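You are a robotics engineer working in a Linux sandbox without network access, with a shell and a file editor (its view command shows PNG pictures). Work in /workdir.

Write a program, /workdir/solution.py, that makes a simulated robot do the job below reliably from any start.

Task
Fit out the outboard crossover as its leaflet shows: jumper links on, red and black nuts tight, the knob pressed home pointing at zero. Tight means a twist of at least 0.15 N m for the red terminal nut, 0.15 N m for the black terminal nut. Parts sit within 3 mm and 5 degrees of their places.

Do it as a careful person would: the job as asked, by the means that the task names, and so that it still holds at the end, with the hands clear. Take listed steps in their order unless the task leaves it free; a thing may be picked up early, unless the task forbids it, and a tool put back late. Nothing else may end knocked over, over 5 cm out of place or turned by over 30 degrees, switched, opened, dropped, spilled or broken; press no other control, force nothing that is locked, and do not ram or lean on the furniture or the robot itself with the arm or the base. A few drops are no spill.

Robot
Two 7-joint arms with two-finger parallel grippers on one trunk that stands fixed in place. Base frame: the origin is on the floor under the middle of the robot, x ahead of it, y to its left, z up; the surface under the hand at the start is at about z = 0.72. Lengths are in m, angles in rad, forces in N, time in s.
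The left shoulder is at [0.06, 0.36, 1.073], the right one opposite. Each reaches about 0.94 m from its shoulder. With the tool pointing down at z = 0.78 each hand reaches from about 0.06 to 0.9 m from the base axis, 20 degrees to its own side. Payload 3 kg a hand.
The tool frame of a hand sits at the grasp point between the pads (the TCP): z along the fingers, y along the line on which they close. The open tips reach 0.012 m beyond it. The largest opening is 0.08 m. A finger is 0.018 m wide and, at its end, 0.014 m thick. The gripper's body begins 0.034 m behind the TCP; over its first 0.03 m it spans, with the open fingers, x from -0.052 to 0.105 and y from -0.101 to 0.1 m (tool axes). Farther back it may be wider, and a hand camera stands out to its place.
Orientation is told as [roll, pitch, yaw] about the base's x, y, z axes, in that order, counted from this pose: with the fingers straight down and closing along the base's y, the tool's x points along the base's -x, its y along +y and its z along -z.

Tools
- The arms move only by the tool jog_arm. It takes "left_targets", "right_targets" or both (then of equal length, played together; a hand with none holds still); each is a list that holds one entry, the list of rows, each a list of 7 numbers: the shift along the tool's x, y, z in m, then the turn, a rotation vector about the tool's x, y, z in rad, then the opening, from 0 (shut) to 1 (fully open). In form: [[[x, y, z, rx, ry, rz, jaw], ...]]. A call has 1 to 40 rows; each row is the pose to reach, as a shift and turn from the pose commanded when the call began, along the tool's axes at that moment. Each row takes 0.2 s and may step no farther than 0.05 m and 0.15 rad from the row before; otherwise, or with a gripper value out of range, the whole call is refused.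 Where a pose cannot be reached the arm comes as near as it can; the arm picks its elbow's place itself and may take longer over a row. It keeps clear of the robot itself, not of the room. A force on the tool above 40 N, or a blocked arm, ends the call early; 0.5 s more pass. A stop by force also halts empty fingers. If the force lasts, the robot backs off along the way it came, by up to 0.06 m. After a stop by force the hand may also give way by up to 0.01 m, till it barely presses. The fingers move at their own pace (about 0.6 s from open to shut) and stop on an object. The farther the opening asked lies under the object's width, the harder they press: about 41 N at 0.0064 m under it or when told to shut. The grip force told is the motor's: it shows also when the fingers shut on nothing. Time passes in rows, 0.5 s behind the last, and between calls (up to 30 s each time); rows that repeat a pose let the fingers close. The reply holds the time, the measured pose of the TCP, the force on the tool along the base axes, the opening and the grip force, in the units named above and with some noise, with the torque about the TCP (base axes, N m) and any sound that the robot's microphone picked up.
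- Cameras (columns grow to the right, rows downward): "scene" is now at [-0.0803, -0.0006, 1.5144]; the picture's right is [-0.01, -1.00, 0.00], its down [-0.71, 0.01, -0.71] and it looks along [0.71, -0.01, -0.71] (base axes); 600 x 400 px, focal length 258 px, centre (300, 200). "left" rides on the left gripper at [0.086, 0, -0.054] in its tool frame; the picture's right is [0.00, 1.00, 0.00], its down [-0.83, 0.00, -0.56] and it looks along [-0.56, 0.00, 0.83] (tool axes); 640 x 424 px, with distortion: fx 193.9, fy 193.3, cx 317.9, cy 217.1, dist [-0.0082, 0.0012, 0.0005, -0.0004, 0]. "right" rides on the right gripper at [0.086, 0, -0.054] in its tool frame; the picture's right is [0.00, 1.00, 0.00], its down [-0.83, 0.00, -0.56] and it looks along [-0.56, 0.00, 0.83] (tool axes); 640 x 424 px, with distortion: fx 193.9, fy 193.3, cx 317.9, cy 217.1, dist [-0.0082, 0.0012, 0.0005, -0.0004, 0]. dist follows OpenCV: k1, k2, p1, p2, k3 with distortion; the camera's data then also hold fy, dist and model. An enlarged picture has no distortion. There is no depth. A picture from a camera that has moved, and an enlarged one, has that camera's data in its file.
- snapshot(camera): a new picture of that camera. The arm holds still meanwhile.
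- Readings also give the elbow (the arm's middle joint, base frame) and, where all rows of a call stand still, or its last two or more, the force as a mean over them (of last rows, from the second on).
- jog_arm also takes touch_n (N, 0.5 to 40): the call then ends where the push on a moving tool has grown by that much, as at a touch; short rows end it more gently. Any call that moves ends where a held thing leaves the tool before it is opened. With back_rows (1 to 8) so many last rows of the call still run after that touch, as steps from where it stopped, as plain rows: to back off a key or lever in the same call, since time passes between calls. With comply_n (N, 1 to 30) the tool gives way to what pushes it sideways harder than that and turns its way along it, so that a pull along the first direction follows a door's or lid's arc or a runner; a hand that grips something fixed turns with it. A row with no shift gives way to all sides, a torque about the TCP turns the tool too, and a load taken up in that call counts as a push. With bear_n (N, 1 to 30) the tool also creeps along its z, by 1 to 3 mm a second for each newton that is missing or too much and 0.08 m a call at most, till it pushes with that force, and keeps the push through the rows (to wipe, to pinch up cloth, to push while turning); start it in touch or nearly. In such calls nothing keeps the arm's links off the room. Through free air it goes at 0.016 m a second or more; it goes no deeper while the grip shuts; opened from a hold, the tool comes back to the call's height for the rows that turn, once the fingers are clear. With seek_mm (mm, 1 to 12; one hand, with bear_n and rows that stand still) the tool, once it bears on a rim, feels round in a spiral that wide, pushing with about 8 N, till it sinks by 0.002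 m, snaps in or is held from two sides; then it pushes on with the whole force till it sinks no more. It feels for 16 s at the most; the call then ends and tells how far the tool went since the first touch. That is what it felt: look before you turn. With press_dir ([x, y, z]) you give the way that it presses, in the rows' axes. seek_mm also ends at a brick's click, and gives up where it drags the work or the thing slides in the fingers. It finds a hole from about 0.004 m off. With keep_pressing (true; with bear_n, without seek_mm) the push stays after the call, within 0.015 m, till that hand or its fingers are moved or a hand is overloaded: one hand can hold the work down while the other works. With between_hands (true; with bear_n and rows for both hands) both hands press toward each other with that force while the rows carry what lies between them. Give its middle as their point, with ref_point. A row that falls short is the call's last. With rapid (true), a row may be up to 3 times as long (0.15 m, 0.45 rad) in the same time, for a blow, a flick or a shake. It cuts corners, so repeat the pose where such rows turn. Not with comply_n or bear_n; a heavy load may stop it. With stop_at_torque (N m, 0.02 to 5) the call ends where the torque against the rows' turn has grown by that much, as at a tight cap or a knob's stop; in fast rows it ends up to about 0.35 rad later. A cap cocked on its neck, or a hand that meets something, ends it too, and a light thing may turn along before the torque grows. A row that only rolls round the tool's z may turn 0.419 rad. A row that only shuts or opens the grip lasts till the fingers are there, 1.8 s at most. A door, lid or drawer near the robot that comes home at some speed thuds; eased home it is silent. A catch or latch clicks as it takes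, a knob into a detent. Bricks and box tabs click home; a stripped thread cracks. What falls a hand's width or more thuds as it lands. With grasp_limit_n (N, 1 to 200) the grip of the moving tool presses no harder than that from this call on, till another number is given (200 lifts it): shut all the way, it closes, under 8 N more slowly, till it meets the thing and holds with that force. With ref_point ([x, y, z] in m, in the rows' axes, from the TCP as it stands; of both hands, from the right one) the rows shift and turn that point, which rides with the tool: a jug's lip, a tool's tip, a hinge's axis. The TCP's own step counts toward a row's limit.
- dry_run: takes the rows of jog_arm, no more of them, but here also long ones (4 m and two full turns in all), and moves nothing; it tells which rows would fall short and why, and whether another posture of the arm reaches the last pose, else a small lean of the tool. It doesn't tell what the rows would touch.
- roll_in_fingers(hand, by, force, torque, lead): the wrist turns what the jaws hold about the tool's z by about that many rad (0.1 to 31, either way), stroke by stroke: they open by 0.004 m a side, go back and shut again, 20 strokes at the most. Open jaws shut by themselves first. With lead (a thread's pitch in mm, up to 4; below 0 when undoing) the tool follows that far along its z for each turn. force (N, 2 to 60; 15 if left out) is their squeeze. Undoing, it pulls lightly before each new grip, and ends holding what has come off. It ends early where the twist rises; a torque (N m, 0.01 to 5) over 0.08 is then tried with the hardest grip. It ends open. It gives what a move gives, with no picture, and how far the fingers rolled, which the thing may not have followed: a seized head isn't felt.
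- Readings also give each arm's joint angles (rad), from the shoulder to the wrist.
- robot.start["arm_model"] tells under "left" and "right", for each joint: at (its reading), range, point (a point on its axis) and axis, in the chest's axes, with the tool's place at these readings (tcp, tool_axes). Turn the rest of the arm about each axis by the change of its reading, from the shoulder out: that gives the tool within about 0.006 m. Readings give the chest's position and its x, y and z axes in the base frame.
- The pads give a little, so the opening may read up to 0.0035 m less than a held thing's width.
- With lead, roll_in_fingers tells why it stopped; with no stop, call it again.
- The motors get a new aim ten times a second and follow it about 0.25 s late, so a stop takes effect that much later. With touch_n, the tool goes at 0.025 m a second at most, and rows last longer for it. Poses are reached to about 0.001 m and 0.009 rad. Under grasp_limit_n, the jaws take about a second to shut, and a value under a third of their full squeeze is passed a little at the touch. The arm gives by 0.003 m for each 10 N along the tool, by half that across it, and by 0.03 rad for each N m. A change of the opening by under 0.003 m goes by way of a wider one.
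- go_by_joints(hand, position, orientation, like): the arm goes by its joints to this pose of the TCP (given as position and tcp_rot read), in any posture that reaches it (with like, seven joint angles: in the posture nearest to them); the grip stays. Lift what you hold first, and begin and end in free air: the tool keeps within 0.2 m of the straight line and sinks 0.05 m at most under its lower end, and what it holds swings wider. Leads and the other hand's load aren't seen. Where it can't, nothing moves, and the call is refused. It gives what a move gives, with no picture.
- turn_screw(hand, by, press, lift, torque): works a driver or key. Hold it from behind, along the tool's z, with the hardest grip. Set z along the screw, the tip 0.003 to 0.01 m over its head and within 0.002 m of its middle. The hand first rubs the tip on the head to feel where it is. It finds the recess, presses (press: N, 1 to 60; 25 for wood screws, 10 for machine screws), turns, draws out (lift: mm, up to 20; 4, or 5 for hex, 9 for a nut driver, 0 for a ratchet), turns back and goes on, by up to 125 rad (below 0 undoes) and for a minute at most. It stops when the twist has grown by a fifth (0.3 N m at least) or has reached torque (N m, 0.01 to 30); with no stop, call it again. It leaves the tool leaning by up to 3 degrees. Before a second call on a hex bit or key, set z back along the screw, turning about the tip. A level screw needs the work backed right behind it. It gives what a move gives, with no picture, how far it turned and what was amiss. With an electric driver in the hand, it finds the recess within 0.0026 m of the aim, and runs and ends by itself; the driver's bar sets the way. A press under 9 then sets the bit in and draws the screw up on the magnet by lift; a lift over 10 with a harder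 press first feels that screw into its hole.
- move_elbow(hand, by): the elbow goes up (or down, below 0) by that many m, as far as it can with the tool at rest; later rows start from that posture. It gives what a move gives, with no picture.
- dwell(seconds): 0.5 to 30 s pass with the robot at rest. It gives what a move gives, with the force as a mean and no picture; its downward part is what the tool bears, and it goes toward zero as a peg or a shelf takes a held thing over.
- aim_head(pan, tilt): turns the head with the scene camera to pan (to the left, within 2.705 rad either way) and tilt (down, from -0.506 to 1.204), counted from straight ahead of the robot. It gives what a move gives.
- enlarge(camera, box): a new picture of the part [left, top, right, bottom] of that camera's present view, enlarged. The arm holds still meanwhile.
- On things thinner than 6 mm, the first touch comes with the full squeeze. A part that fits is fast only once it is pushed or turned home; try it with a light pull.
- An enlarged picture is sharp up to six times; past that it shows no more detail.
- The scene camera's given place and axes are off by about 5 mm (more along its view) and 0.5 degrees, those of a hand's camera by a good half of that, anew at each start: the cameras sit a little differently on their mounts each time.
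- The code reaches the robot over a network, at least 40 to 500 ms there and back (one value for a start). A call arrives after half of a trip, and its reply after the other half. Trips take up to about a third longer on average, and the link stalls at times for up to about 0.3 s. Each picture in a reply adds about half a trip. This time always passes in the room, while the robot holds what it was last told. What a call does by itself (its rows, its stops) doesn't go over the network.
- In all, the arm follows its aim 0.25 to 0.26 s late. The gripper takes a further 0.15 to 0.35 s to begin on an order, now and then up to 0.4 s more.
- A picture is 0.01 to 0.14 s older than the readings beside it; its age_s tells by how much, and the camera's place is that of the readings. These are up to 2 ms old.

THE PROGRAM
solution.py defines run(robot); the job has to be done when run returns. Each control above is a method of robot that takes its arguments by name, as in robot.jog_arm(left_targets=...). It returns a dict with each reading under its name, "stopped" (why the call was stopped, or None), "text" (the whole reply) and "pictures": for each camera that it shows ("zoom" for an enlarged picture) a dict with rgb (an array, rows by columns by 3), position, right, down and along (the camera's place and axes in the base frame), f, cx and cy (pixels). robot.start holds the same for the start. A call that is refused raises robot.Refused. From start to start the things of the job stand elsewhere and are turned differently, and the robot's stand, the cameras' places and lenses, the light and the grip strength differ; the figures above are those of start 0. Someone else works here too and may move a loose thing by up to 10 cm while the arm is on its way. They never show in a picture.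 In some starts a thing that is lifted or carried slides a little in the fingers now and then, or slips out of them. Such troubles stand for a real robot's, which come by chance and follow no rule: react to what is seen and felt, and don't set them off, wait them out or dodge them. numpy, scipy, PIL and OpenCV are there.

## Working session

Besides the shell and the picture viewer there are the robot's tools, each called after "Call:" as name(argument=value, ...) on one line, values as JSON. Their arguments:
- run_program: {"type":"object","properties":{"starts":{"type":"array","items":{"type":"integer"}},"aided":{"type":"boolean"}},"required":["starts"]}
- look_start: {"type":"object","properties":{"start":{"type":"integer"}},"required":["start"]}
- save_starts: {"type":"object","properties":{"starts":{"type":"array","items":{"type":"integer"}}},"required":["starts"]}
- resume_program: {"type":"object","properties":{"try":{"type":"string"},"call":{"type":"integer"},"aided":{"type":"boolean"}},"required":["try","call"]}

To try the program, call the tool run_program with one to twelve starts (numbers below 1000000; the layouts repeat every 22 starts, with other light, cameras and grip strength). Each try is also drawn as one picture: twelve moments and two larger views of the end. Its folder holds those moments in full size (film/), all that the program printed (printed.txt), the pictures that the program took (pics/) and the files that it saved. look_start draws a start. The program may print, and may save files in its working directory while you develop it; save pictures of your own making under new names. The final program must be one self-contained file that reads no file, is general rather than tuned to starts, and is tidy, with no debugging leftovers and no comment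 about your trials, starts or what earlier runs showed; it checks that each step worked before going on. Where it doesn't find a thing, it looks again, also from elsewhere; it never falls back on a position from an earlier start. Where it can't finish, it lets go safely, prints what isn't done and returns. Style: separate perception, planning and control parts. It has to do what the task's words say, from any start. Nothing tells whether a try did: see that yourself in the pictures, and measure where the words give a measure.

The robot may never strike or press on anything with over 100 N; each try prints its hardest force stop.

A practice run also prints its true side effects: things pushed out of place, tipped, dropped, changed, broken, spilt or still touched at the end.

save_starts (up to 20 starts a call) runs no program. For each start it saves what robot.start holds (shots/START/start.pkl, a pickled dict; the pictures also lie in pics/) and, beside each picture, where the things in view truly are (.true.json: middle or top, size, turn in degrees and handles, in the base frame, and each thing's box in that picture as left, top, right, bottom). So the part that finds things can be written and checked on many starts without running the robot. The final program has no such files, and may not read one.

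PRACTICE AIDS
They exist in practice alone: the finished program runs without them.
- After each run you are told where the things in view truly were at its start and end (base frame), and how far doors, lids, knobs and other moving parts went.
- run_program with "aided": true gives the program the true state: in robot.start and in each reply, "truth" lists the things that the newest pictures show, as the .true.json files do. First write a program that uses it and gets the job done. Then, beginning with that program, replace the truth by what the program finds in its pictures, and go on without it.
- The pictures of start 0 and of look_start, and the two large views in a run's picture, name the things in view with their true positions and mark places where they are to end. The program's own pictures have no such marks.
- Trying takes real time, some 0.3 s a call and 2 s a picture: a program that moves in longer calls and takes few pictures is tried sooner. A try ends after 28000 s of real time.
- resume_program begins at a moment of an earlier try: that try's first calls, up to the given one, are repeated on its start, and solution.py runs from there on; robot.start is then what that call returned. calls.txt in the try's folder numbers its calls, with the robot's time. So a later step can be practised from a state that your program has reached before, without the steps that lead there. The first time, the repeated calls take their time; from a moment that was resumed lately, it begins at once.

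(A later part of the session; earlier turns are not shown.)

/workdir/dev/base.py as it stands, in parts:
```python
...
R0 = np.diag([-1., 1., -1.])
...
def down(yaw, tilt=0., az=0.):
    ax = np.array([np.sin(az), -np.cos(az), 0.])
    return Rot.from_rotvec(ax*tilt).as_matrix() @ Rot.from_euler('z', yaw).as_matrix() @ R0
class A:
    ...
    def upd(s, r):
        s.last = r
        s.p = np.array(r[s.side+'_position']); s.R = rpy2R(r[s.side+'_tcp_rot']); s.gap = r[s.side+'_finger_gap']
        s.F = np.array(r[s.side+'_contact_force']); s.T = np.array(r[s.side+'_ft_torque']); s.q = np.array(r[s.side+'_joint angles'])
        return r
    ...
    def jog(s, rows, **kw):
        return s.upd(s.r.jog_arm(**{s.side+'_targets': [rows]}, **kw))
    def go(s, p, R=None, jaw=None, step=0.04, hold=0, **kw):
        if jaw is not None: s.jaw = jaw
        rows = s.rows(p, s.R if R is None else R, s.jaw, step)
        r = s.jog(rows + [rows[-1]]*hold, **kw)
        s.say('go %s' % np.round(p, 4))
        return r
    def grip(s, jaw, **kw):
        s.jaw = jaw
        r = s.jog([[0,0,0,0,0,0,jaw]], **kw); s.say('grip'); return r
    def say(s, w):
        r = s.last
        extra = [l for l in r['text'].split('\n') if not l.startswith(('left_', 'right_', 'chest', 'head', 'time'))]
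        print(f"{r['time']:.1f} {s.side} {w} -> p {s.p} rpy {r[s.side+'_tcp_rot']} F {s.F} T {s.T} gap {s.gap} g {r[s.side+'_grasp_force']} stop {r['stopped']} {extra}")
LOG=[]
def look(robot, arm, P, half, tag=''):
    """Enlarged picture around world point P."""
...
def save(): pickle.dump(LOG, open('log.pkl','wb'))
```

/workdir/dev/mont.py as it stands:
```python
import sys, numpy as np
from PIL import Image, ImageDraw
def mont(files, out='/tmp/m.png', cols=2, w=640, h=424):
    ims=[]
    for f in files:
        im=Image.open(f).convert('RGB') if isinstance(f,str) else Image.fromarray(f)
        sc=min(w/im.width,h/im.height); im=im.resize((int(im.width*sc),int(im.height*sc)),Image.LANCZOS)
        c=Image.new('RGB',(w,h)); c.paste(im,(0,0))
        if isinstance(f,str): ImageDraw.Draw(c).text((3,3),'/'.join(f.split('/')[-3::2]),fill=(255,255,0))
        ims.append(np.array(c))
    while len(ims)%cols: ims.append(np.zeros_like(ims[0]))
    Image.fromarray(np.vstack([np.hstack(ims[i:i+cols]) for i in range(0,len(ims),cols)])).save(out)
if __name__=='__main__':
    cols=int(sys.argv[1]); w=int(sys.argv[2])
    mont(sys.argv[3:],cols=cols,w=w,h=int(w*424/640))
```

View /tmp/m.png

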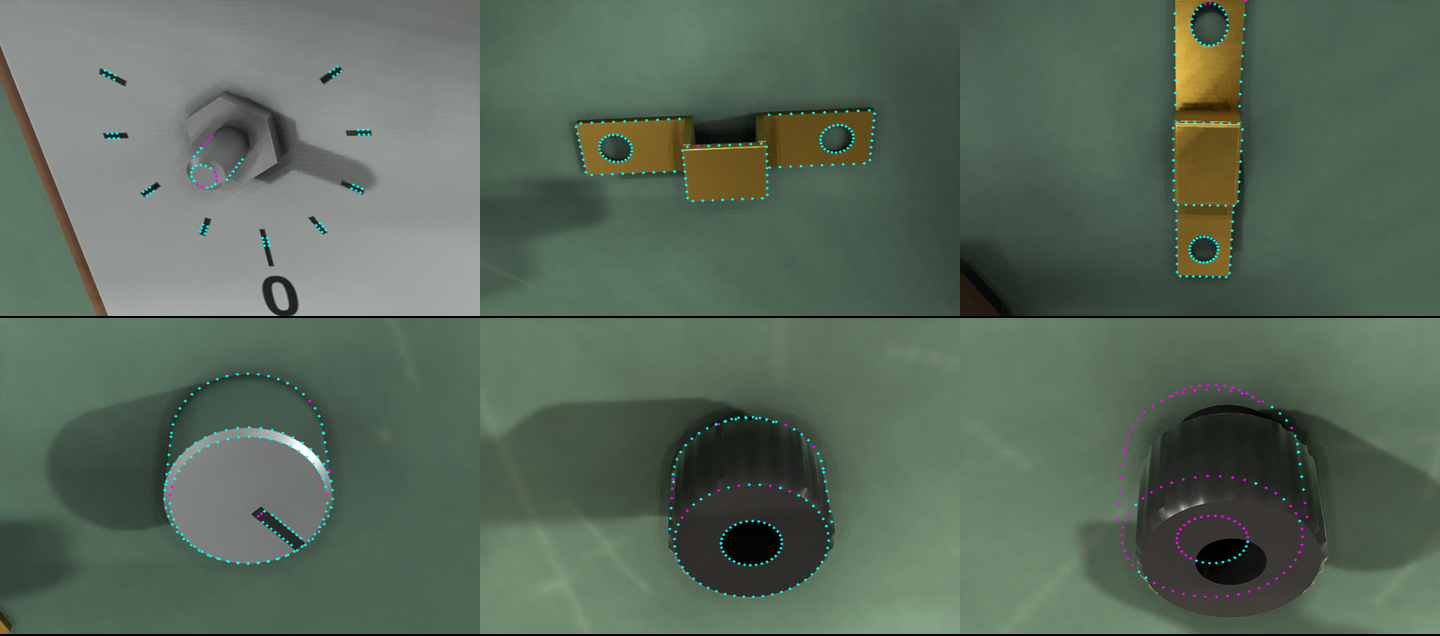

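```bash
cd /workdir/dev; python3 - <<'EOF'
s=open('base.py').read()
s=s.replace('''        print(f"{r['time']:.1f} {s.side}''','''        extra = [e for e in extra if 'joints allow' not in e]
        log(f"{r['time']:.1f} {s.side}''')
s+='''
def log(*a):
    with open('log.txt','a') as f: print(*a, file=f)
np.set_printoptions(precision=4,suppress=True,linewidth=200)
'''
open('base.py','w').write(s)
EOF
cat > e3.py <<'EOF'
def run(robot):
    L = A(robot, 'left')
    L.go([0.70,0.1,0.86], down(0))
    for k in range(5):
        r=robot.snapshot(camera='left'); p=r['pictures']['left']
        if k==0: log(list(r), r['text'])
        C=np.array([p['right'],p['down'],p['along']]).T; Rt=C@np.array([[0,1,0],[-.828,0,-.5606],[-.5606,0,.828]])
        log('   cam->tcp', p['position']-Rt@[0.086,0,-0.054], Rot.from_matrix(Rt@R0).as_euler('xyz'))
        L.upd(robot.dwell(seconds=0.5)); L.say('dwell')
    for k in range(4):
        L.jog([[0.0003,0,0,0,0,0,1.]]); L.say('step .3mm')
    for k in range(3):
        L.jog([[0,0,0,0,0,0,1.]]*3); L.say('still')
    for k in range(2):
        L.jog([[0,0.001,0,0,0,0,1.]]*3); L.say('step 1mm')
    L.go([0.70,0.04,0.80], down(0), jaw=0.)
    L.go([0.687,0.04,0.80], down(0), jaw=0.)
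    L.go([0.687,0.04,0.78], down(0), touch_n=3)
    L.upd(robot.dwell(seconds=0.5)); L.say('dwell')
    L.go([0.687,0.04,0.85], down(0))
    L.go([0.707,0.14,0.85], down(np.pi/2), jaw=0.)
    L.go([0.707,0.14,0.76], down(np.pi/2), jaw=0.)
    for k in range(8):
        L.jog([[0.004*j/3,0,0,0,0,0,0.] for j in (1,2,3)]+[[0.004,0,0,0,0,0,0.]]*0) if k<0 else L.go([0.707,0.112-0.003*k,0.76], down(np.pi/2), step=0.003, hold=3)
    L.go([0.707,0.05,0.76], down(np.pi/2), step=0.003, hold=3)
    L.go([0.707,0.03,0.76], down(np.pi/2), step=0.003, hold=3)
    L.go([0.707,0.06,0.76], down(np.pi/2))
    L.go([0.707,0.06,0.9], down(np.pi/2))
    robot.snapshot(camera='scene')
EOF
cat base.py e3.py > ../solution.py
```

```text
(no output)
```

Call:
run_program(starts=[2])

```text
start 2: the program ran to its end; ended at 50 s after 40 calls; force stops 2, the hardest at 40 N; side effects: none; picture: runs/005_start2/film.png
truly, at the start (base frame, m): outboard crossover middle [0.707, 0.041, 0.759], turned 179.0 degrees; jumper link middle [0.622, 0.189, 0.728], turned -120.0 degrees; jumper link middle [0.767, 0.272, 0.728], turned -8.0 degrees; red terminal nut middle [0.699, -0.095, 0.73], turned -14.0 degrees; red terminal nut middle [0.778, -0.216, 0.73], turned -83.0 degrees; black terminal nut middle [0.83, -0.161, 0.73], turned 173.0 degrees; black terminal nut middle [0.63, -0.236, 0.73], turned -67.0 degrees; treble knob middle [0.698, 0.299, 0.729], turned 12.0 degrees; grille peg middle [0.63, -0.407, 0.755], turned -90.0 degrees; grille peg middle [0.63, -0.449, 0.755], turned -90.0 degrees; grille peg middle [0.63, -0.491, 0.755], turned -90.0 degrees; peg block middle [0.63, -0.47, 0.73], turned -90.0 degrees; grille peg middle [0.63, -0.533, 0.755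], turned -90.0 degrees
truly, at the end (base frame, m): outboard crossover middle [0.709, -0.038, 0.759], turned -180.0 degrees; jumper link middle [0.622, 0.189, 0.728], turned -120.0 degrees; jumper link middle [0.767, 0.272, 0.728], turned -8.0 degrees; red terminal nut middle [0.699, -0.116, 0.73], turned -15.0 degrees; red terminal nut middle [0.778, -0.216, 0.73], turned -83.0 degrees; black terminal nut middle [0.83, -0.161, 0.73], turned 173.0 degrees; black terminal nut middle [0.63, -0.236, 0.73], turned -67.0 degrees; treble knob middle [0.698, 0.299, 0.729], turned 12.0 degrees; leaflet middle [1.017, 0.035, 0.853], turned -84.0 degrees; grille peg middle [0.63, -0.407, 0.755], turned -90.0 degrees; grille peg middle [0.63, -0.449, 0.755], turned -90.0 degrees; grille peg middle [0.63, -0.491, 0.755], turned -90.0 degrees; peg block middle [0.63, -0.47, 0.73], turned -90.0 degrees; grille peg middle [0.63, -0.533, 0.755], turned -90.0 degrees
```

```bash
cd /workdir; cat runs/005*/log.txt | cut -c1-190 | sed 's/ stop None \[\]//; s/left //; s/  */ /g'
```

```text
2.0 go [0.7 0.1 0.86] -> p [0.6994 0.1002 0.8603] rpy [0.002, 0.001, 0.0] F [-0.9 0.3 0.9] T [-0.03 -0.04 -0.02] gap 0.0799 g 0.1
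['stopped', 'text', 'taken', 'pictures'] taken
 cam->tcp [0.6998 0.0996 0.8601] [ 0.0026 0.0013 -0.0021]
3.2 dwell -> p [0.6993 0.0999 0.86 ] rpy [0.0, 0.0, 0.0] F [0.9 0.2 1. ] T [ 0. -0.02 0.05] gap 0.0799 g 0.1
 cam->tcp [0.6997 0.0996 0.8601] [ 0.0009 -0.0004 -0.0017]
4.4 dwell -> p [0.6992 0.1 0.8599] rpy [0.0, 0.0, 0.0] F [-0.2 0. -0.1] T [0. 0. 0.] gap 0.0799 g 0.0
 cam->tcp [0.6997 0.0996 0.86 ] [ 0.0009 -0.0003 -0.0017]
5.6 dwell -> p [0.6992 0.1 0.8599] rpy [0.0, 0.0, 0.0] F [-0.8 0.6 0.1] T [0.03 0.01 0.02] gap 0.0799 g 0.1
 cam->tcp [0.6997 0.0996 0.86 ] [ 0.0009 -0.0003 -0.0017]
6.8 dwell -> p [0.6993 0.1 0.8599] rpy [0.0, 0.0, 0.0] F [ 0.5 0.6 -0.7] T [ 0. 0. -0.02] gap 0.0799 g 0.1
 cam->tcp [0.6997 0.0996 0.86 ] [ 0.0009 -0.0003 -0.0017]
8.0 dwell -> p [0.6992 0.1 0.8599] rpy [0.0, 0.0, 0.0] F [0.4 0.4 0.1] T [-0.03 0.03 0.01] gap 0.0799 g 0.1
8.8 step .3mm -> p [0.6993 0.1 0.8599] rpy [0.0, 0.0, 0.0] F [-0.8 -1.1 -0.1] T [-0.01 0.03 0.01] gap 0.0799 g 0.1
9.6 step .3mm -> p [0.6992 0.1 0.8599] rpy [0.0, 0.0, 0.0] F [-0.2 -0.3 0.4] T [0.02 0.02 0.01] gap 0.0799 g 0.0
10.3 step .3mm -> p [0.6983 0.1 0.8603] rpy [0.0, 0.0, -0.002] F [ 0. -0.1 -0.2] T [ 0.02 -0.03 -0.01] gap 0.0799 g 0.2
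11.1 step .3mm -> p [0.6982 0.1 0.8601] rpy [0.0, 0.0, -0.002] F [-0.9 0. 0.7] T [ 0.02 -0.03 -0.03] gap 0.0799 g 0.1
12.3 still -> p [0.6983 0.1 0.8601] rpy [0.0, 0.0, 0.0] F [-0.6 -0.7 0.3] T [-0.02 0. -0.01] gap 0.0799 g 0.0
13.5 still -> p [0.6982 0.1 0.8601] rpy [0.0, 0.0, -0.002] F [ 0.3 -0.8 1. ] T [ 0.01 -0.02 -0.01] gap 0.0799 g 0.1
14.7 still -> p [0.6982 0.1 0.8601] rpy [0.0, 0.0, -0.002] F [ 0.1 0.4 -0.7] T [ 0.01 -0.03 -0.04] gap 0.0799 g 0.0
15.9 step 1mm -> p [0.6982 0.1009 0.8601] rpy [0.0, 0.0, 0.0] F [-0.2 -0.3 0.1] T [0. 0.03 0.04] gap 0.0799 g 0.0
17.1 step 1mm -> p [0.6982 0.1019 0.8605] rpy [0.0, 0.0, -0.002] F [ 0.2 0.2 -0.3] T [0.01 0.03 0. ] gap 0.0799 g 0.1
18.4 go [0.7 0.04 0.8 ] -> p [0.7011 0.0511 0.8106] rpy [0.007, 0.005, 0.005] F [-0.4 0.7 0.2] T [-0.02 0. -0.01] gap 0.0005 g 1.3 stop stopped in row 3 (left hand): the force on 
19.7 go [0.687 0.04 0.8 ] -> p [0.6872 0.0404 0.8004] rpy [-0.002, 0.005, -0.003] F [ 0.1 1.3 -0.3] T [ 0. -0.01 0.01] gap 0.0 g 22.8 stop None ['stops so far: 1, the hardest at 4
21.1 go [0.687 0.04 0.78 ] -> p [0.6868 0.0404 0.7903] rpy [-0.002, 0.007, -0.004] F [0.4 0.1 0.1] T [ 0.01 -0.03 -0.01] gap 0.0 g 22.9 stop stopped in row 1 (left hand): the force on 
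22.2 dwell -> p [0.6869 0.0405 0.7903] rpy [-0.002, 0.005, -0.003] F [0. 0.5 0.4] T [ 0.03 0.01 -0.02] gap 0.0 g 23.3 stop None ['stops so far: 1, the hardest at 40 N']
23.2 go [0.687 0.04 0.85 ] -> p [0.6866 0.0396 0.8494] rpy [-0.002, -0.003, -0.004] F [0.5 0.1 0.6] T [-0.01 -0.01 -0.02] gap 0.0 g 22.4 stop None ['stops so far: 1, the hardest at 40 
26.2 go [0.707 0.14 0.85 ] -> p [0.7066 0.1396 0.8505] rpy [-0.002, 0.002, 1.579] F [ 0.7 -0.1 -0.4] T [ 0.01 0. -0.01] gap 0.0 g 22.6 stop None ['stops so far: 1, the hardest at 40
27.4 go [0.707 0.14 0.76 ] -> p [0.7064 0.1403 0.7607] rpy [0.0, -0.005, 1.571] F [0.4 0.2 0.8] T [-0.03 0.04 0. ] gap 0.0 g 22.1 stop None ['stops so far: 1, the hardest at 40 N']
30.6 go [0.707 0.112 0.76 ] -> p [0.7067 0.1174 0.7603] rpy [0.002, 0.004, 1.569] F [-2.9 9.7 2.5] T [-0.17 -0.05 -0.17] gap 0.0 g 22.7 stop None ['stops so far: 1, the hardest at 40 
32.4 go [0.707 0.109 0.76 ] -> p [0.7085 0.113 0.7602] rpy [0.003, 0.0, 1.567] F [-2.9 14.9 3.1] T [-0.32 0.01 -0.25] gap 0.0 g 22.5 stop None ['stops so far: 1, the hardest at 40 N'
34.2 go [0.707 0.106 0.76 ] -> p [0.708 0.1068 0.7605] rpy [0.004, 0.0, 1.569] F [-1.5 16. 3.2] T [-0.27 0.06 -0.24] gap 0.0 g 22.8 stop None ['stops so far: 1, the hardest at 40 N'
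35.8 go [0.707 0.103 0.76 ] -> p [0.7073 0.102 0.7604] rpy [-0.005, 0.003, 1.578] F [ 0.1 16.3 5.3] T [-0.27 0.09 -0.2 ] gap 0.0 g 22.5 stop None ['stops so far: 1, the hardest at 40
37.1 go [0.707 0.1 0.76 ] -> p [0.7075 0.101 0.7607] rpy [-0.005, 0.0, 1.574] F [-0.2 16.7 4.8] T [-0.28 0.04 -0.05] gap 0.0 g 22.0 stop None ['stops so far: 1, the hardest at 40 N
38.7 go [0.707 0.097 0.76 ] -> p [0.7073 0.0974 0.7603] rpy [0.0, -0.002, 1.574] F [ 0. 17.8 6.6] T [-0.34 0.01 0.01] gap 0.0 g 23.2 stop None ['stops so far: 1, the hardest at 40 N
40.3 go [0.707 0.094 0.76 ] -> p [0.7065 0.0933 0.7604] rpy [0.0, -0.002, 1.574] F [ 0.1 18.1 7.3] T [-0.37 -0.06 0.08] gap 0.0 g 23.3 stop None ['stops so far: 1, the hardest at 40 N
41.7 go [0.707 0.091 0.76 ] -> p [0.7074 0.0921 0.7596] rpy [-0.005, 0.006, 1.571] F [ 0.8 19.5 8.8] T [-0.44 -0.11 0.16] gap 0.0 g 22.6 stop None ['stops so far: 1, the hardest at 40
42.9 go [0.707 0.05 0.76 ] -> p [0.7075 0.0864 0.7597] rpy [-0.004, 0.009, 1.567] F [-0.7 0.6 0.7] T [ 0. 0.01 -0.01] gap 0.0139 g 0.0 stop stopped in row 4 (left hand): the force
47.9 go [0.707 0.03 0.76 ] -> p [0.7102 0.0375 0.7614] rpy [0.0, -0.002, 1.576] F [ 1.9 11.9 4.9] T [-0.21 0.07 -0.03] gap 0.0004 g 0.8 stop None ['stops so far: 2, the hardest at 40
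48.9 go [0.707 0.06 0.76 ] -> p [0.7043 0.0527 0.7575] rpy [-0.002, 0.0, 1.568] F [0.1 0.4 0.7] T [-0.01 -0.02 0.01] gap 0.0001 g 0.0 stop None ['stops so far: 2, the hardest at 40 N'
50.2 go [0.707 0.06 0.9 ] -> p [0.7059 0.0607 0.8994] rpy [0.0, -0.002, 1.566] F [-0.3 0.1 0.3] T [0.02 0.05 0. ] gap 0.0001 g 0.0 stop None ['stops so far: 2, the hardest at 40 N'
```

```bash
cd /workdir/dev; python3 - <<'EOF'
import json
for s in (7,10,13,17):
    for c in ('scene','left','right'):
        for t in json.load(open(f'../shots/{s}/pics/000_{c}.true.json'))['things']:
            if t['name']=='leaflet': print(s,c,t)
s=open('base.py').read()
s=s.replace("if 'joints allow' not in e]","if 'joints allow' not in e and 'stops so far' not in e]")
s=s.replace("    def grip(s,","""    def settle(s, p, R, n=3):
        for k in range(n):
            if np.linalg.norm(s.p-p)<0.0004 and np.linalg.norm(Rot.from_matrix(s.R.T@R).as_rotvec())<0.005: break
            s.go(p,R,hold=2)
    def grip(s,""")
open('base.py','w').write(s)
EOF
cat > e4.py <<'EOF'
BY=3.12645
def bx(x,y,z): return np.array([0.7066+x*np.cos(BY)-y*np.sin(BY),0.0413+x*np.sin(BY)+y*np.cos(BY),0.778+z])
def run(robot):
    L = A(robot, 'left'); Rr = A(robot, 'right')
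    ly=-2.0916+np.pi/2
    P=np.array([0.6225,0.1892,0.7365])
    L.go(P+[0,0,0.1], down(ly), jaw=0.45); L.go(P+[0,0,0.02], down(ly)); L.settle(P+[0,0,0.02], down(ly)); L.go(P, down(ly), step=0.01); L.settle(P,down(ly))
    L.grip(0.); look(robot,L,L.p,0.05)
    L.go(P+[0,0,0.1]); look(robot,L,L.p,0.05)
    robot.enlarge(camera='scene', box=[130,90,280,190])
    T=bx(-0.006,0,0.0207+0.0165+0.004); R=down(BY-np.pi-np.pi/2)
    L.go(T+[0,0,0.03],R); L.go(T,R); L.settle(T,R); look(robot,L,L.p-[0,0,0.02],0.05)
    L.go(T-[0,0,0.022],R,step=0.002,touch_n=6); look(robot,L,L.p-[0,0,0.02],0.05)
    L.grip(0.45); L.go(T+[0,0,0.03],R); look(robot,L,T-[0,0,0.02],0.05)
    L.go([0.6,0.3,0.95],down(0))
    P=np.array([0.63,-0.236,0.742])
    Rr.go(P+[0,0,0.1], down(0), jaw=0.5); Rr.go(P+[0,0,0.02], down(0)); Rr.settle(P+[0,0,0.02], down(0)); Rr.go(P, down(0), step=0.01); Rr.settle(P,down(0))
    look(robot,Rr,Rr.p,0.03); Rr.grip(0.); look(robot,Rr,Rr.p,0.03)
    Rr.go(P+[0,0,0.12]); look(robot,Rr,Rr.p,0.03)
    T=bx(-0.006,0.029,0.0207+0.022+0.004); R=down(np.pi/2)
    Rr.go(T+[0,0,0.03],R); Rr.go(T,R); Rr.settle(T,R); look(robot,Rr,Rr.p-[0,0,0.015],0.04)
    Rr.go(T-[0,0,0.012],R,step=0.002,touch_n=4); look(robot,Rr,Rr.p-[0,0,0.015],0.04)
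    save()
EOF
cat base.py e4.py > ../solution.py; cat > show.sh <<'EOF'
#!/bin/bash
cat $1/log.txt | sed 's/ stop None \[\]//; s/  */ /g; s/\[ /[/g' | cut -c1-${2:-260}
EOF
chmod +x show.sh
```

```text
7 scene {'name': 'leaflet', 'centre': [0.578, 0.378, 0.853], 'size': [0.42, 0.193, 0.265], 'yaw': 5.0, 'tilt': 0, 'foot_top_z': [0.72, 0.985], 'box': [192, 122, 268, 234]}
7 left {'name': 'leaflet', 'centre': [0.578, 0.378, 0.853], 'size': [0.42, 0.193, 0.265], 'yaw': 5.0, 'tilt': 0, 'foot_top_z': [0.72, 0.985], 'box': [281, -2, 579, 327]}
7 right {'name': 'leaflet', 'centre': [0.578, 0.378, 0.853], 'size': [0.42, 0.193, 0.265], 'yaw': 5.0, 'tilt': 0, 'foot_top_z': [0.72, 0.985], 'box': [500, -1, 649, 295]}
10 scene {'name': 'leaflet', 'centre': [0.804, 0.038, 0.853], 'size': [0.42, 0.193, 0.265], 'yaw': -43.0, 'tilt': 0, 'foot_top_z': [0.72, 0.985], 'box': [169, 111, 288, 217]}
10 left {'name': 'leaflet', 'centre': [0.804, 0.038, 0.853], 'size': [0.42, 0.193, 0.265], 'yaw': -43.0, 'tilt': 0, 'foot_top_z': [0.72, 0.985], 'box': [246, 144, 471, 354]}
10 right {'name': 'leaflet', 'centre': [0.804, 0.038, 0.853], 'size': [0.42, 0.193, 0.265], 'yaw': -43.0, 'tilt': 0, 'foot_top_z': [0.72, 0.985], 'box': [366, 217, 649, 379]}
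13 scene {'name': 'leaflet', 'centre': [0.544, 0.359, 0.853], 'size': [0.42, 0.193, 0.265], 'yaw': 3.0, 'tilt': 0, 'foot_top_z': [0.72, 0.985], 'box': [162, 101, 265, 245]}
13 left {'name': 'leaflet', 'centre': [0.544, 0.359, 0.853], 'size': [0.42, 0.193, 0.265], 'yaw': 3.0, 'tilt': 0, 'foot_top_z': [0.72, 0.985], 'box': [226, -2, 451, 360]}
13 right {'name': 'leaflet', 'centre': [0.544, 0.359, 0.853], 'size': [0.42, 0.193, 0.265], 'yaw': 3.0, 'tilt': 0, 'foot_top_z': [0.72, 0.985], 'box': [509, -1, 649, 277]}
17 scene {'name': 'leaflet', 'centre': [0.529, 0.346, 0.853], 'size': [0.42, 0.193, 0.265], 'yaw': -15.0, 'tilt': 0, 'foot_top_z': [0.72, 0.985], 'box': [167, 110, 283, 236]}
17 left {'name': 'leaflet', 'centre': [0.529, 0.346, 0.853], 'size': [0.42, 0.193, 0.265], 'yaw': -15.0, 'tilt': 0, 'foot_top_z': [0.72, 0.985], 'box': [323, -2, 649, 337]}
17 right {'name': 'leaflet', 'centre': [0.529, 0.346, 0.853], 'size': [0.42, 0.193, 0.265], 'yaw': -15.0, 'tilt': 0, 'foot_top_z': [0.72, 0.985], 'box': [499, 23, 649, 265]}
```

Call:
run_program(starts=[2])

```text
start 2: the program ran to its end; ended at 50 s after 45 calls; force stops 0; side effects: none; picture: runs/006_start2/film.png
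truly, at the start (base frame, m): outboard crossover middle [0.707, 0.041, 0.759], turned 179.0 degrees; jumper link middle [0.622, 0.189, 0.728], turned -120.0 degrees; jumper link middle [0.767, 0.272, 0.728], turned -8.0 degrees; red terminal nut middle [0.699, -0.095, 0.73], turned -14.0 degrees; red terminal nut middle [0.778, -0.216, 0.73], turned -83.0 degrees; black terminal nut middle [0.83, -0.161, 0.73], turned 173.0 degrees; black terminal nut middle [0.63, -0.236, 0.73], turned -67.0 degrees; treble knob middle [0.698, 0.299, 0.729], turned 12.0 degrees; grille peg middle [0.63, -0.407, 0.755], turned -90.0 degrees; grille peg middle [0.63, -0.449, 0.755], turned -90.0 degrees; grille peg middle [0.63, -0.491, 0.755], turned -90.0 degrees; peg block middle [0.63, -0.47, 0.73], turned -90.0 degrees; grille peg middle [0.63, -0.533, 0.755], turned -90.0 degrees
truly, at the end (base frame, m): outboard crossover middle [0.707, 0.041, 0.759], turned 179.0 degrees; jumper link middle [0.712, 0.041, 0.792], turned 179.0 degrees; jumper link middle [0.767, 0.272, 0.728], turned -8.0 degrees; red terminal nut middle [0.699, -0.095, 0.73], turned -14.0 degrees; red terminal nut middle [0.778, -0.216, 0.73], turned -83.0 degrees; black terminal nut middle [0.83, -0.161, 0.73], turned 173.0 degrees; black terminal nut middle [0.661, -0.068, 0.73], turned -86.0 degrees; treble knob middle [0.698, 0.299, 0.729], turned 12.0 degrees; leaflet middle [1.017, 0.035, 0.853], turned -84.0 degrees; grille peg middle [0.63, -0.407, 0.755], turned -90.0 degrees
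```

```bash
cd /workdir; dev/show.sh runs/006_start2 | grep -E "grip|stopped"; tail -3 runs/006_start2/calls.txt; python3 dev/mont.py 3 480 $(ls runs/006_start2/pics/*.png | grep -v 000_)
```

```text
12.7 left grip -> p [0.6218 0.1888 0.7362] rpy [0.005, -0.002, -0.523] F [0.4 -0.8 0.5] T [-0.02 -0.03 -0.01] gap 0.0157 g 29.4
24.1 left go [0.7126 0.0412 0.7972] -> p [0.7124 0.0409 0.8003] rpy [-0.002, 0.0, -1.59] F [-0.2 -0.2 0.4] T [-0.01 -0.02 0. ] gap 0.0157 g 29.1 stop stopped in row 11 (left hand): the force on the tool changed by as much as was asked; the commanded pose now l
25.4 left grip -> p [0.7124 0.0421 0.8001] rpy [-0.002, 0.0, -1.59] F [1.1 0.1 -1. ] T [0. -0.02 0.04] gap 0.0357 g 0.0
39.9 right grip -> p [0.6301 -0.2356 0.7417] rpy [0.0, 0.0, 0.0] F [-0.2 -0.6 -0.9] T [-0.01 0.02 -0.04] gap 0.023 g 28.8
45.3 right go [0.7122 0.0122 0.8247] -> p [0.7135 0.0125 0.8551] rpy [-0.002, 0.004, 1.566] F [0.8 1.1 -0.6] T [0. 0. 0.04] gap 0.0001 g 22.5 stop stopped in row 1 (right hand): the held thing left the tool; the commanded pose is now the measured one ['stopped
43 47.7 s enlarge
44 49.5 s jog_arm
45 49.6 s enlarge
```

View /tmp/m.png

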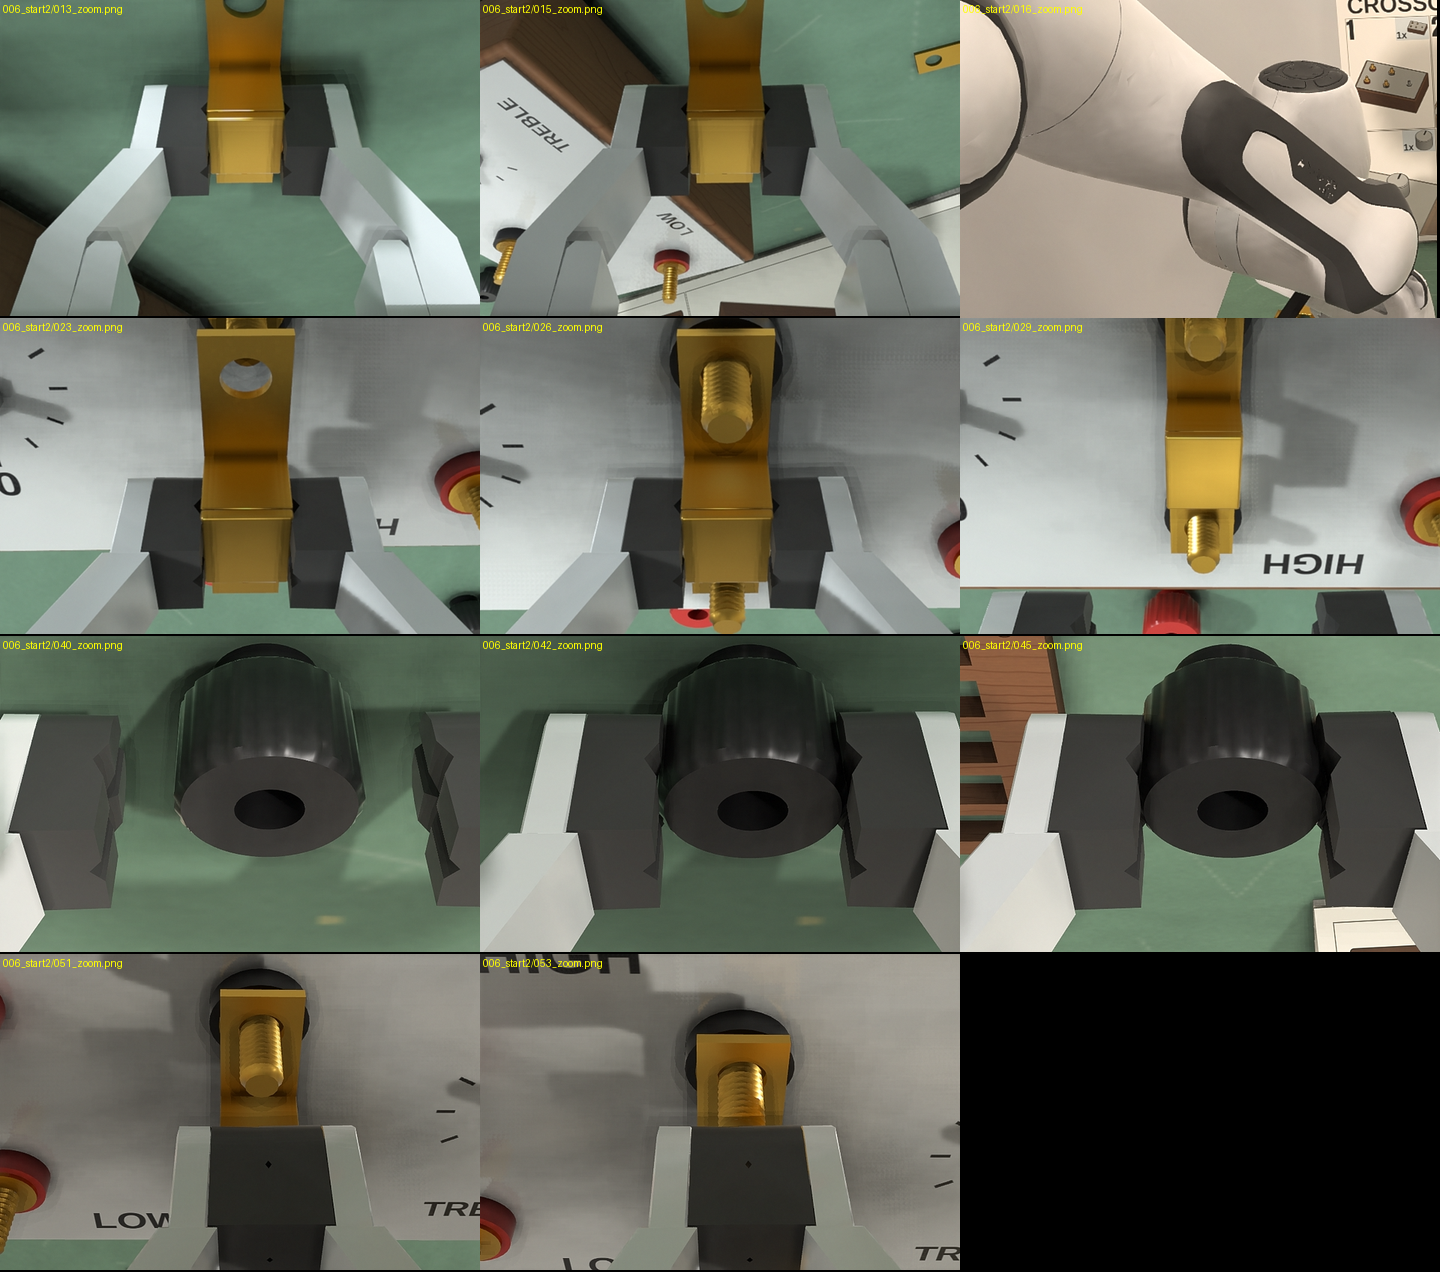

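```bash
cd /workdir; dev/show.sh runs/006_start2 600 | tail -8; dev/show.sh runs/006_start2 900 | grep "24.1"; cat runs/006_start2/calls.txt | sed -n 33,42p
```

```text
38.6 right go [0.63 -0.236 0.742] -> p [0.6301 -0.2357 0.7418] rpy [0.0, 0.0, 0.0] F [-0.2 0.3 0.4] T [0.01 0. -0.01] gap 0.0398 g 0.1
39.9 right grip -> p [0.6301 -0.2356 0.7417] rpy [0.0, 0.0, 0.0] F [-0.2 -0.6 -0.9] T [-0.01 0.02 -0.04] gap 0.023 g 28.8
41.4 right go [0.63 -0.236 0.862] -> p [0.6295 -0.2364 0.8618] rpy [0.0, 0.002, 0.0] F [0.1 0.1 -0.2] T [0.02 0.02 0.01] gap 0.0229 g 29.3
44.5 right go [0.7122 0.0122 0.8547] -> p [0.7135 0.0123 0.8548] rpy [0.0, 0.005, 1.569] F [0. 0.3 0.6] T [-0.01 -0.03 0. ] gap 0.0001 g 22.7 stop None ['heard: thud']
45.3 right go [0.7122 0.0122 0.8247] -> p [0.7135 0.0125 0.8551] rpy [-0.002, 0.004, 1.566] F [0.8 1.1 -0.6] T [0. 0. 0.04] gap 0.0001 g 22.5 stop stopped in row 1 (right hand): the held thing left the tool; the commanded pose is now the measured one ['stopped in row 1 (right hand): the held thing left the tool; the commanded pose is now the measured one']
46.5 right go [0.7122 0.0122 0.8247] -> p [0.712 0.0119 0.8258] rpy [0.0, -0.001, 1.572] F [0.1 -0.8 -0.3] T [-0.01 0. 0. ] gap 0.0001 g 22.4
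47.6 right go [0.7122 0.0122 0.8247] -> p [0.7122 0.0119 0.8245] rpy [0.0, -0.001, 1.572] F [0.1 0.7 0.3] T [-0.03 0.01 0.01] gap 0.0001 g 23.0
49.5 right go [0.7122 0.0122 0.8127] -> p [0.712 0.0124 0.8119] rpy [0.0, -0.001, 1.572] F [-0.5 0.3 -0.3] T [0. -0.01 0. ] gap 0.0001 g 22.9
24.1 left go [0.7126 0.0412 0.7972] -> p [0.7124 0.0409 0.8003] rpy [-0.002, 0.0, -1.59] F [-0.2 -0.2 0.4] T [-0.01 -0.02 0. ] gap 0.0157 g 29.1 stop stopped in row 11 (left hand): the force on the tool changed by as much as was asked; the commanded pose now lies on the row's line, as far along as the tool got ["stopped in row 11 (left hand): the force on the tool changed by as much as was asked; the commanded pose now lies on the row's line, as far along as the tool got"]
33 38.6 s jog_arm
34 38.7 s enlarge
35 39.9 s jog_arm
36 40.0 s enlarge
37 41.4 s jog_arm
38 41.5 s enlarge
39 44.5 s jog_arm
40 45.3 s jog_arm
41 46.5 s jog_arm
42 47.6 s jog_arm
```

```bash
cd /workdir/dev; cat > e5.py <<'EOF'
BY=3.12645
def bx(x,y,z): return np.array([0.7066+x*np.cos(BY)-y*np.sin(BY),0.0413+x*np.sin(BY)+y*np.cos(BY),0.778+z])
def run(robot):
    L = A(robot, 'left'); Rr = A(robot, 'right'); Rr.jaw=0.
    T=bx(-0.006,0.029,0.0207+0.022+0.004); R=down(np.pi/2)
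    Rr.go(T+[0,0,0.03],R); Rr.go(T,R); Rr.settle(T,R)
    if Rr.gap>0.01:
        Rr.go(T-[0,0,0.012],R,step=0.002,touch_n=4); robot.enlarge(camera='right', box=[250,220,390,340])
    else:
        Rr.go([0.55,-0.1,0.92],down(0),jaw=0.4)
        L.go([0.55,0.16,0.95],down(-np.pi/2,0.98,-np.pi/2))
        robot.snapshot(camera='left'); robot.enlarge(camera='left', box=[160,60,480,272])
        Rr.go([0.55,-0.12,0.92],down(np.pi/2),jaw=0.4)
        robot.enlarge(camera='left', box=[160,60,480,272])
EOF
cat base.py e5.py > ../solution.py
```

```text
(no output)
```

Call:
resume_program(try="006_start2", call=37)

```text
start 2: the program ran to its end; ended at 50 s after 6 calls; force stops 0; side effects: tp black1 is still touched; picture: runs/007_start2/film.png
truly, at the start (base frame, m): outboard crossover middle [0.707, 0.041, 0.759], turned 179.0 degrees; jumper link middle [0.622, 0.189, 0.728], turned -120.0 degrees; jumper link middle [0.767, 0.272, 0.728], turned -8.0 degrees; red terminal nut middle [0.699, -0.095, 0.73], turned -14.0 degrees; red terminal nut middle [0.778, -0.216, 0.73], turned -83.0 degrees; black terminal nut middle [0.83, -0.161, 0.73], turned 173.0 degrees; black terminal nut middle [0.63, -0.236, 0.73], turned -67.0 degrees; treble knob middle [0.698, 0.299, 0.729], turned 12.0 degrees; grille peg middle [0.63, -0.407, 0.755], turned -90.0 degrees; grille peg middle [0.63, -0.449, 0.755], turned -90.0 degrees; grille peg middle [0.63, -0.491, 0.755], turned -90.0 degrees; peg block middle [0.63, -0.47, 0.73], turned -90.0 degrees; grille peg middle [0.63, -0.533, 0.755], turned -90.0 degrees
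truly, at the end (base frame, m): outboard crossover middle [0.707, 0.041, 0.759], turned 179.0 degrees; jumper link middle [0.712, 0.04, 0.792], turned 179.0 degrees; jumper link middle [0.767, 0.272, 0.728], turned -8.0 degrees; red terminal nut middle [0.699, -0.095, 0.73], turned -14.0 degrees; red terminal nut middle [0.778, -0.216, 0.73], turned -83.0 degrees; black terminal nut middle [0.83, -0.161, 0.73], turned 173.0 degrees; black terminal nut middle [0.712, 0.012, 0.803], turned 16.0 degrees; treble knob middle [0.698, 0.299, 0.729], turned 12.0 degrees; leaflet middle [1.017, 0.035, 0.853], turned -84.0 degrees; grille peg middle [0.63, -0.407, 0.755], turned -90.0 degrees
```

```bash
cd /workdir; d=$(ls -d runs/007*); dev/show.sh $d 200; ls $d/pics | tail; python3 dev/mont.py 2 640 $(ls $d/pics/*zoom.png | tail -2)
```

```text
44.4 right go [0.7122 0.0122 0.8547] -> p [0.7131 0.0119 0.8564] rpy [-0.008, 0.004, 1.566] F [-0.1 -0.1 -0.3] T [0. -0.01 -0.05] gap 0.023 g 28.8
45.3 right go [0.7122 0.0122 0.8247] -> p [0.7121 0.0119 0.8246] rpy [0.002, -0.005, 1.576] F [0.8 0.1 0. ] T [0.02 0.02 0.03] gap 0.023 g 29.1
46.5 right go [0.7122 0.0122 0.8247] -> p [0.7121 0.0121 0.8242] rpy [0.004, 0.0, 1.567] F [-0.7 -0.1 -0.2] T [0. 0.02 0. ] gap 0.023 g 29.9
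47.6 right go [0.7122 0.0122 0.8247] -> p [0.7122 0.0123 0.825 ] rpy [-0.003, 0.0, 1.574] F [-0.3 0.5 0.2] T [0. 0.01 0.01] gap 0.023 g 29.2
49.4 right go [0.7122 0.0122 0.8127] -> p [0.712 0.0124 0.8176] rpy [-0.001, 0.002, 1.574] F [0.7 0.1 0. ] T [0. 0.03 0.02] gap 0.023 g 29.2 stop stopped in row 6 (right hand): the force on the tool c
052_zoom.json
052_zoom.png
```

View /tmp/m.png

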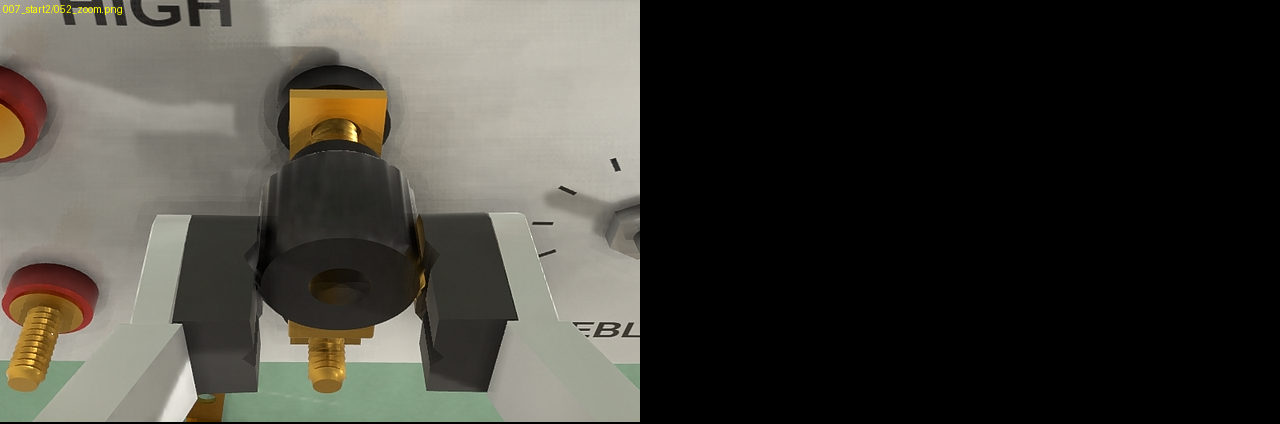

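```bash
cd /workdir/dev; cat > e6.py <<'EOF'
def run(robot):
    L = A(robot, 'left'); Rr = A(robot, 'right'); Rr.jaw=0.
    for k in range(6):
        r=Rr.upd(robot.roll_in_fingers(hand='right', by=12, force=15, torque=0.25, lead=1.25)); Rr.say('roll')
        robot.enlarge(camera='right', box=[250,220,390,340])
        if k==0: log(list(r))
        if r['stopped'] or 'twist' in r['text']: break
    Rr.jaw=0.45
    Rr.go(Rr.p+[0,0,0.1])
    Rr.go([0.55,-0.1,0.92],down(0),jaw=0.4)
    L.go([0.55,0.16,0.95],down(-np.pi/2,0.98,-np.pi/2))
    robot.enlarge(camera='left', box=[160,60,480,272])
    Rr.go([0.55,-0.12,0.92],down(np.pi/2),jaw=0.4)
    robot.enlarge(camera='left', box=[160,60,480,272])
EOF
cat base.py e6.py > ../solution.py
```

```text
(no output)
```

Call:
resume_program(try="007_start2", call=43)

```text
start 2: the program ran to its end; ended at 259 s after 14 calls; force stops 0; side effects: none; picture: runs/008_start2/film.png
truly, at the start (base frame, m): outboard crossover middle [0.707, 0.041, 0.759], turned 179.0 degrees; jumper link middle [0.622, 0.189, 0.728], turned -120.0 degrees; jumper link middle [0.767, 0.272, 0.728], turned -8.0 degrees; red terminal nut middle [0.699, -0.095, 0.73], turned -14.0 degrees; red terminal nut middle [0.778, -0.216, 0.73], turned -83.0 degrees; black terminal nut middle [0.83, -0.161, 0.73], turned 173.0 degrees; black terminal nut middle [0.63, -0.236, 0.73], turned -67.0 degrees; treble knob middle [0.698, 0.299, 0.729], turned 12.0 degrees; grille peg middle [0.63, -0.407, 0.755], turned -90.0 degrees; grille peg middle [0.63, -0.449, 0.755], turned -90.0 degrees; grille peg middle [0.63, -0.491, 0.755], turned -90.0 degrees; peg block middle [0.63, -0.47, 0.73], turned -90.0 degrees; grille peg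 middle [0.63, -0.533, 0.755], turned -90.0 degrees
truly, at the end (base frame, m): outboard crossover middle [0.706, 0.041, 0.759], turned 179.0 degrees; jumper link middle [0.713, 0.041, 0.792], turned 179.0 degrees; jumper link middle [0.767, 0.272, 0.728], turned -8.0 degrees; red terminal nut middle [0.699, -0.095, 0.73], turned -14.0 degrees; red terminal nut middle [0.778, -0.216, 0.73], turned -83.0 degrees; black terminal nut middle [0.83, -0.161, 0.73], turned 173.0 degrees; black terminal nut middle [0.711, 0.012, 0.796], turned 4.0 degrees; treble knob middle [0.698, 0.299, 0.729], turned 12.0 degrees; grille peg middle [0.63, -0.407, 0.755], turned -90.0 degrees; grille peg middle [0.63, -0.449, 0.755], turned -90.0 degrees; peg block middle [0.63, -0.47, 0.73], turned -90.0 degrees; grille peg middle [0.63, -0.491, 0.755], turned -90.0 degrees; slatted grille middle [0.8, -0.435, 0.725], turned -90.0 degrees
```

```bash
cd /workdir; d=$(ls -d runs/008*); dev/show.sh $d 700 | grep -v " go "; python3 dev/mont.py 2 640 $(ls $d/pics/*zoom.png | tail -4)
```

```text
92.4 right roll -> p [0.7118 0.0119 0.8123] rpy [-0.003, 0.0, -1.012] F [0.1 -0.4 0.2] T [0. 0.02 -0.03] gap 0.0372 g 0.1 stop None ['fingers rolled: 12.008', 'strokes: 5']
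['stopped', 'text', 'time', 'left_position', 'left_tcp_rot', 'left_contact_force', 'left_mean force', 'left_ft_torque', 'left_finger_gap', 'left_grasp_force', 'left_joint angles', 'left_elbow', 'right_position', 'right_tcp_rot', 'right_contact_force', 'right_mean force', 'right_ft_torque', 'right_finger_gap', 'right_grasp_force', 'right_joint angles', 'right_elbow', 'chest position', 'chest axes', 'head pan, tilt', 'fingers rolled', 'strokes', 'pictures']
144.3 right roll -> p [0.7122 0.0117 0.8121] rpy [0.007, 0.005, -0.454] F [-0.4 -0.7 0. ] T [0.02 0. 0.02] gap 0.0369 g 0.2 stop None ['fingers rolled: 12.008', 'strokes: 5']
196.0 right roll -> p [0.7107 0.0116 0.8122] rpy [0.017, 0.007, 0.114] F [0.3 -0.8 -1.1] T [0.01 0.02 0.01] gap 0.036 g 0.1 stop None ['fingers rolled: 12.008', 'strokes: 5']
249.3 right roll -> p [0.7124 0.0118 0.8124] rpy [0.012, 0.009, 0.25] F [-0.8 -0.3 -1.2] T [0. -0.02 -0.02] gap 0.0365 g 0.1 stop the twist at the wrist rose to the torque asked for ['fingers rolled: 9.268', 'strokes: 6', 'stopped: the twist at the wrist rose to the torque asked for']
```

View /tmp/m.png

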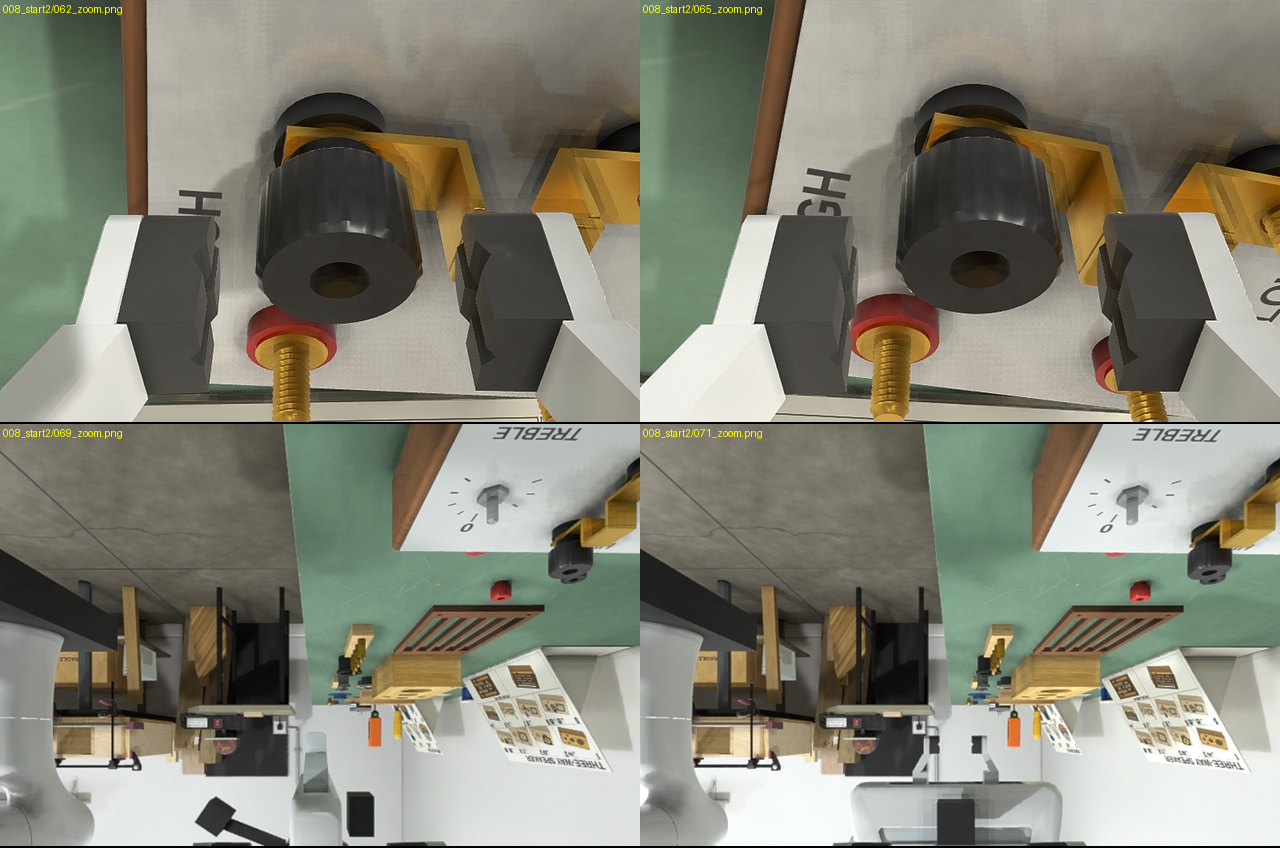

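```bash
cd /workdir; cat > /tmp/a.py <<'EOF'
import json, numpy as np, cv2, sys
sys.path.insert(0,'dev'); from mont import mont
from PIL import Image
out=[]
for n,yy in (('069',-0.1),('071',-0.12)):
    p={k:np.array(v) for k,v in json.load(open(f'runs/008_start2/pics/{n}_zoom.json')).items()}
    rgb=np.array(Image.open(f'runs/008_start2/pics/{n}_zoom.png').convert('RGB'))
    res=0.0004; X,Z=np.meshgrid(np.arange(-.13,.13,res),np.arange(.09,-.02,-res))
    P=np.stack([0.55+X,X*0+yy,0.92+Z],-1)-p['position']; d=P@p['along']
    im=cv2.remap(rgb,(p['cx']+p['f']*(P@p['right'])/d).astype('f4'),(p['cy']+p['f']*(P@p['down'])/d).astype('f4'),cv2.INTER_LINEAR)
    for k in range(-13,13): x=int((.13+k*.01)/res); cv2.line(im,(x,0),(x,275 if k%5==0 else 8),(255,0,0))
    for k in range(-2,9): y=int((.09-k*.01)/res); cv2.line(im,(0,y),(650 if k%5==0 else 8,y),(255,0,0))
    out.append(im); print(p['position'])
mont(out,cols=2,w=650,h=275)
EOF
python3 /tmp/a.py
```

```text
[0.5509 0.2528 0.9088]
[0.5507 0.2531 0.9089]
```

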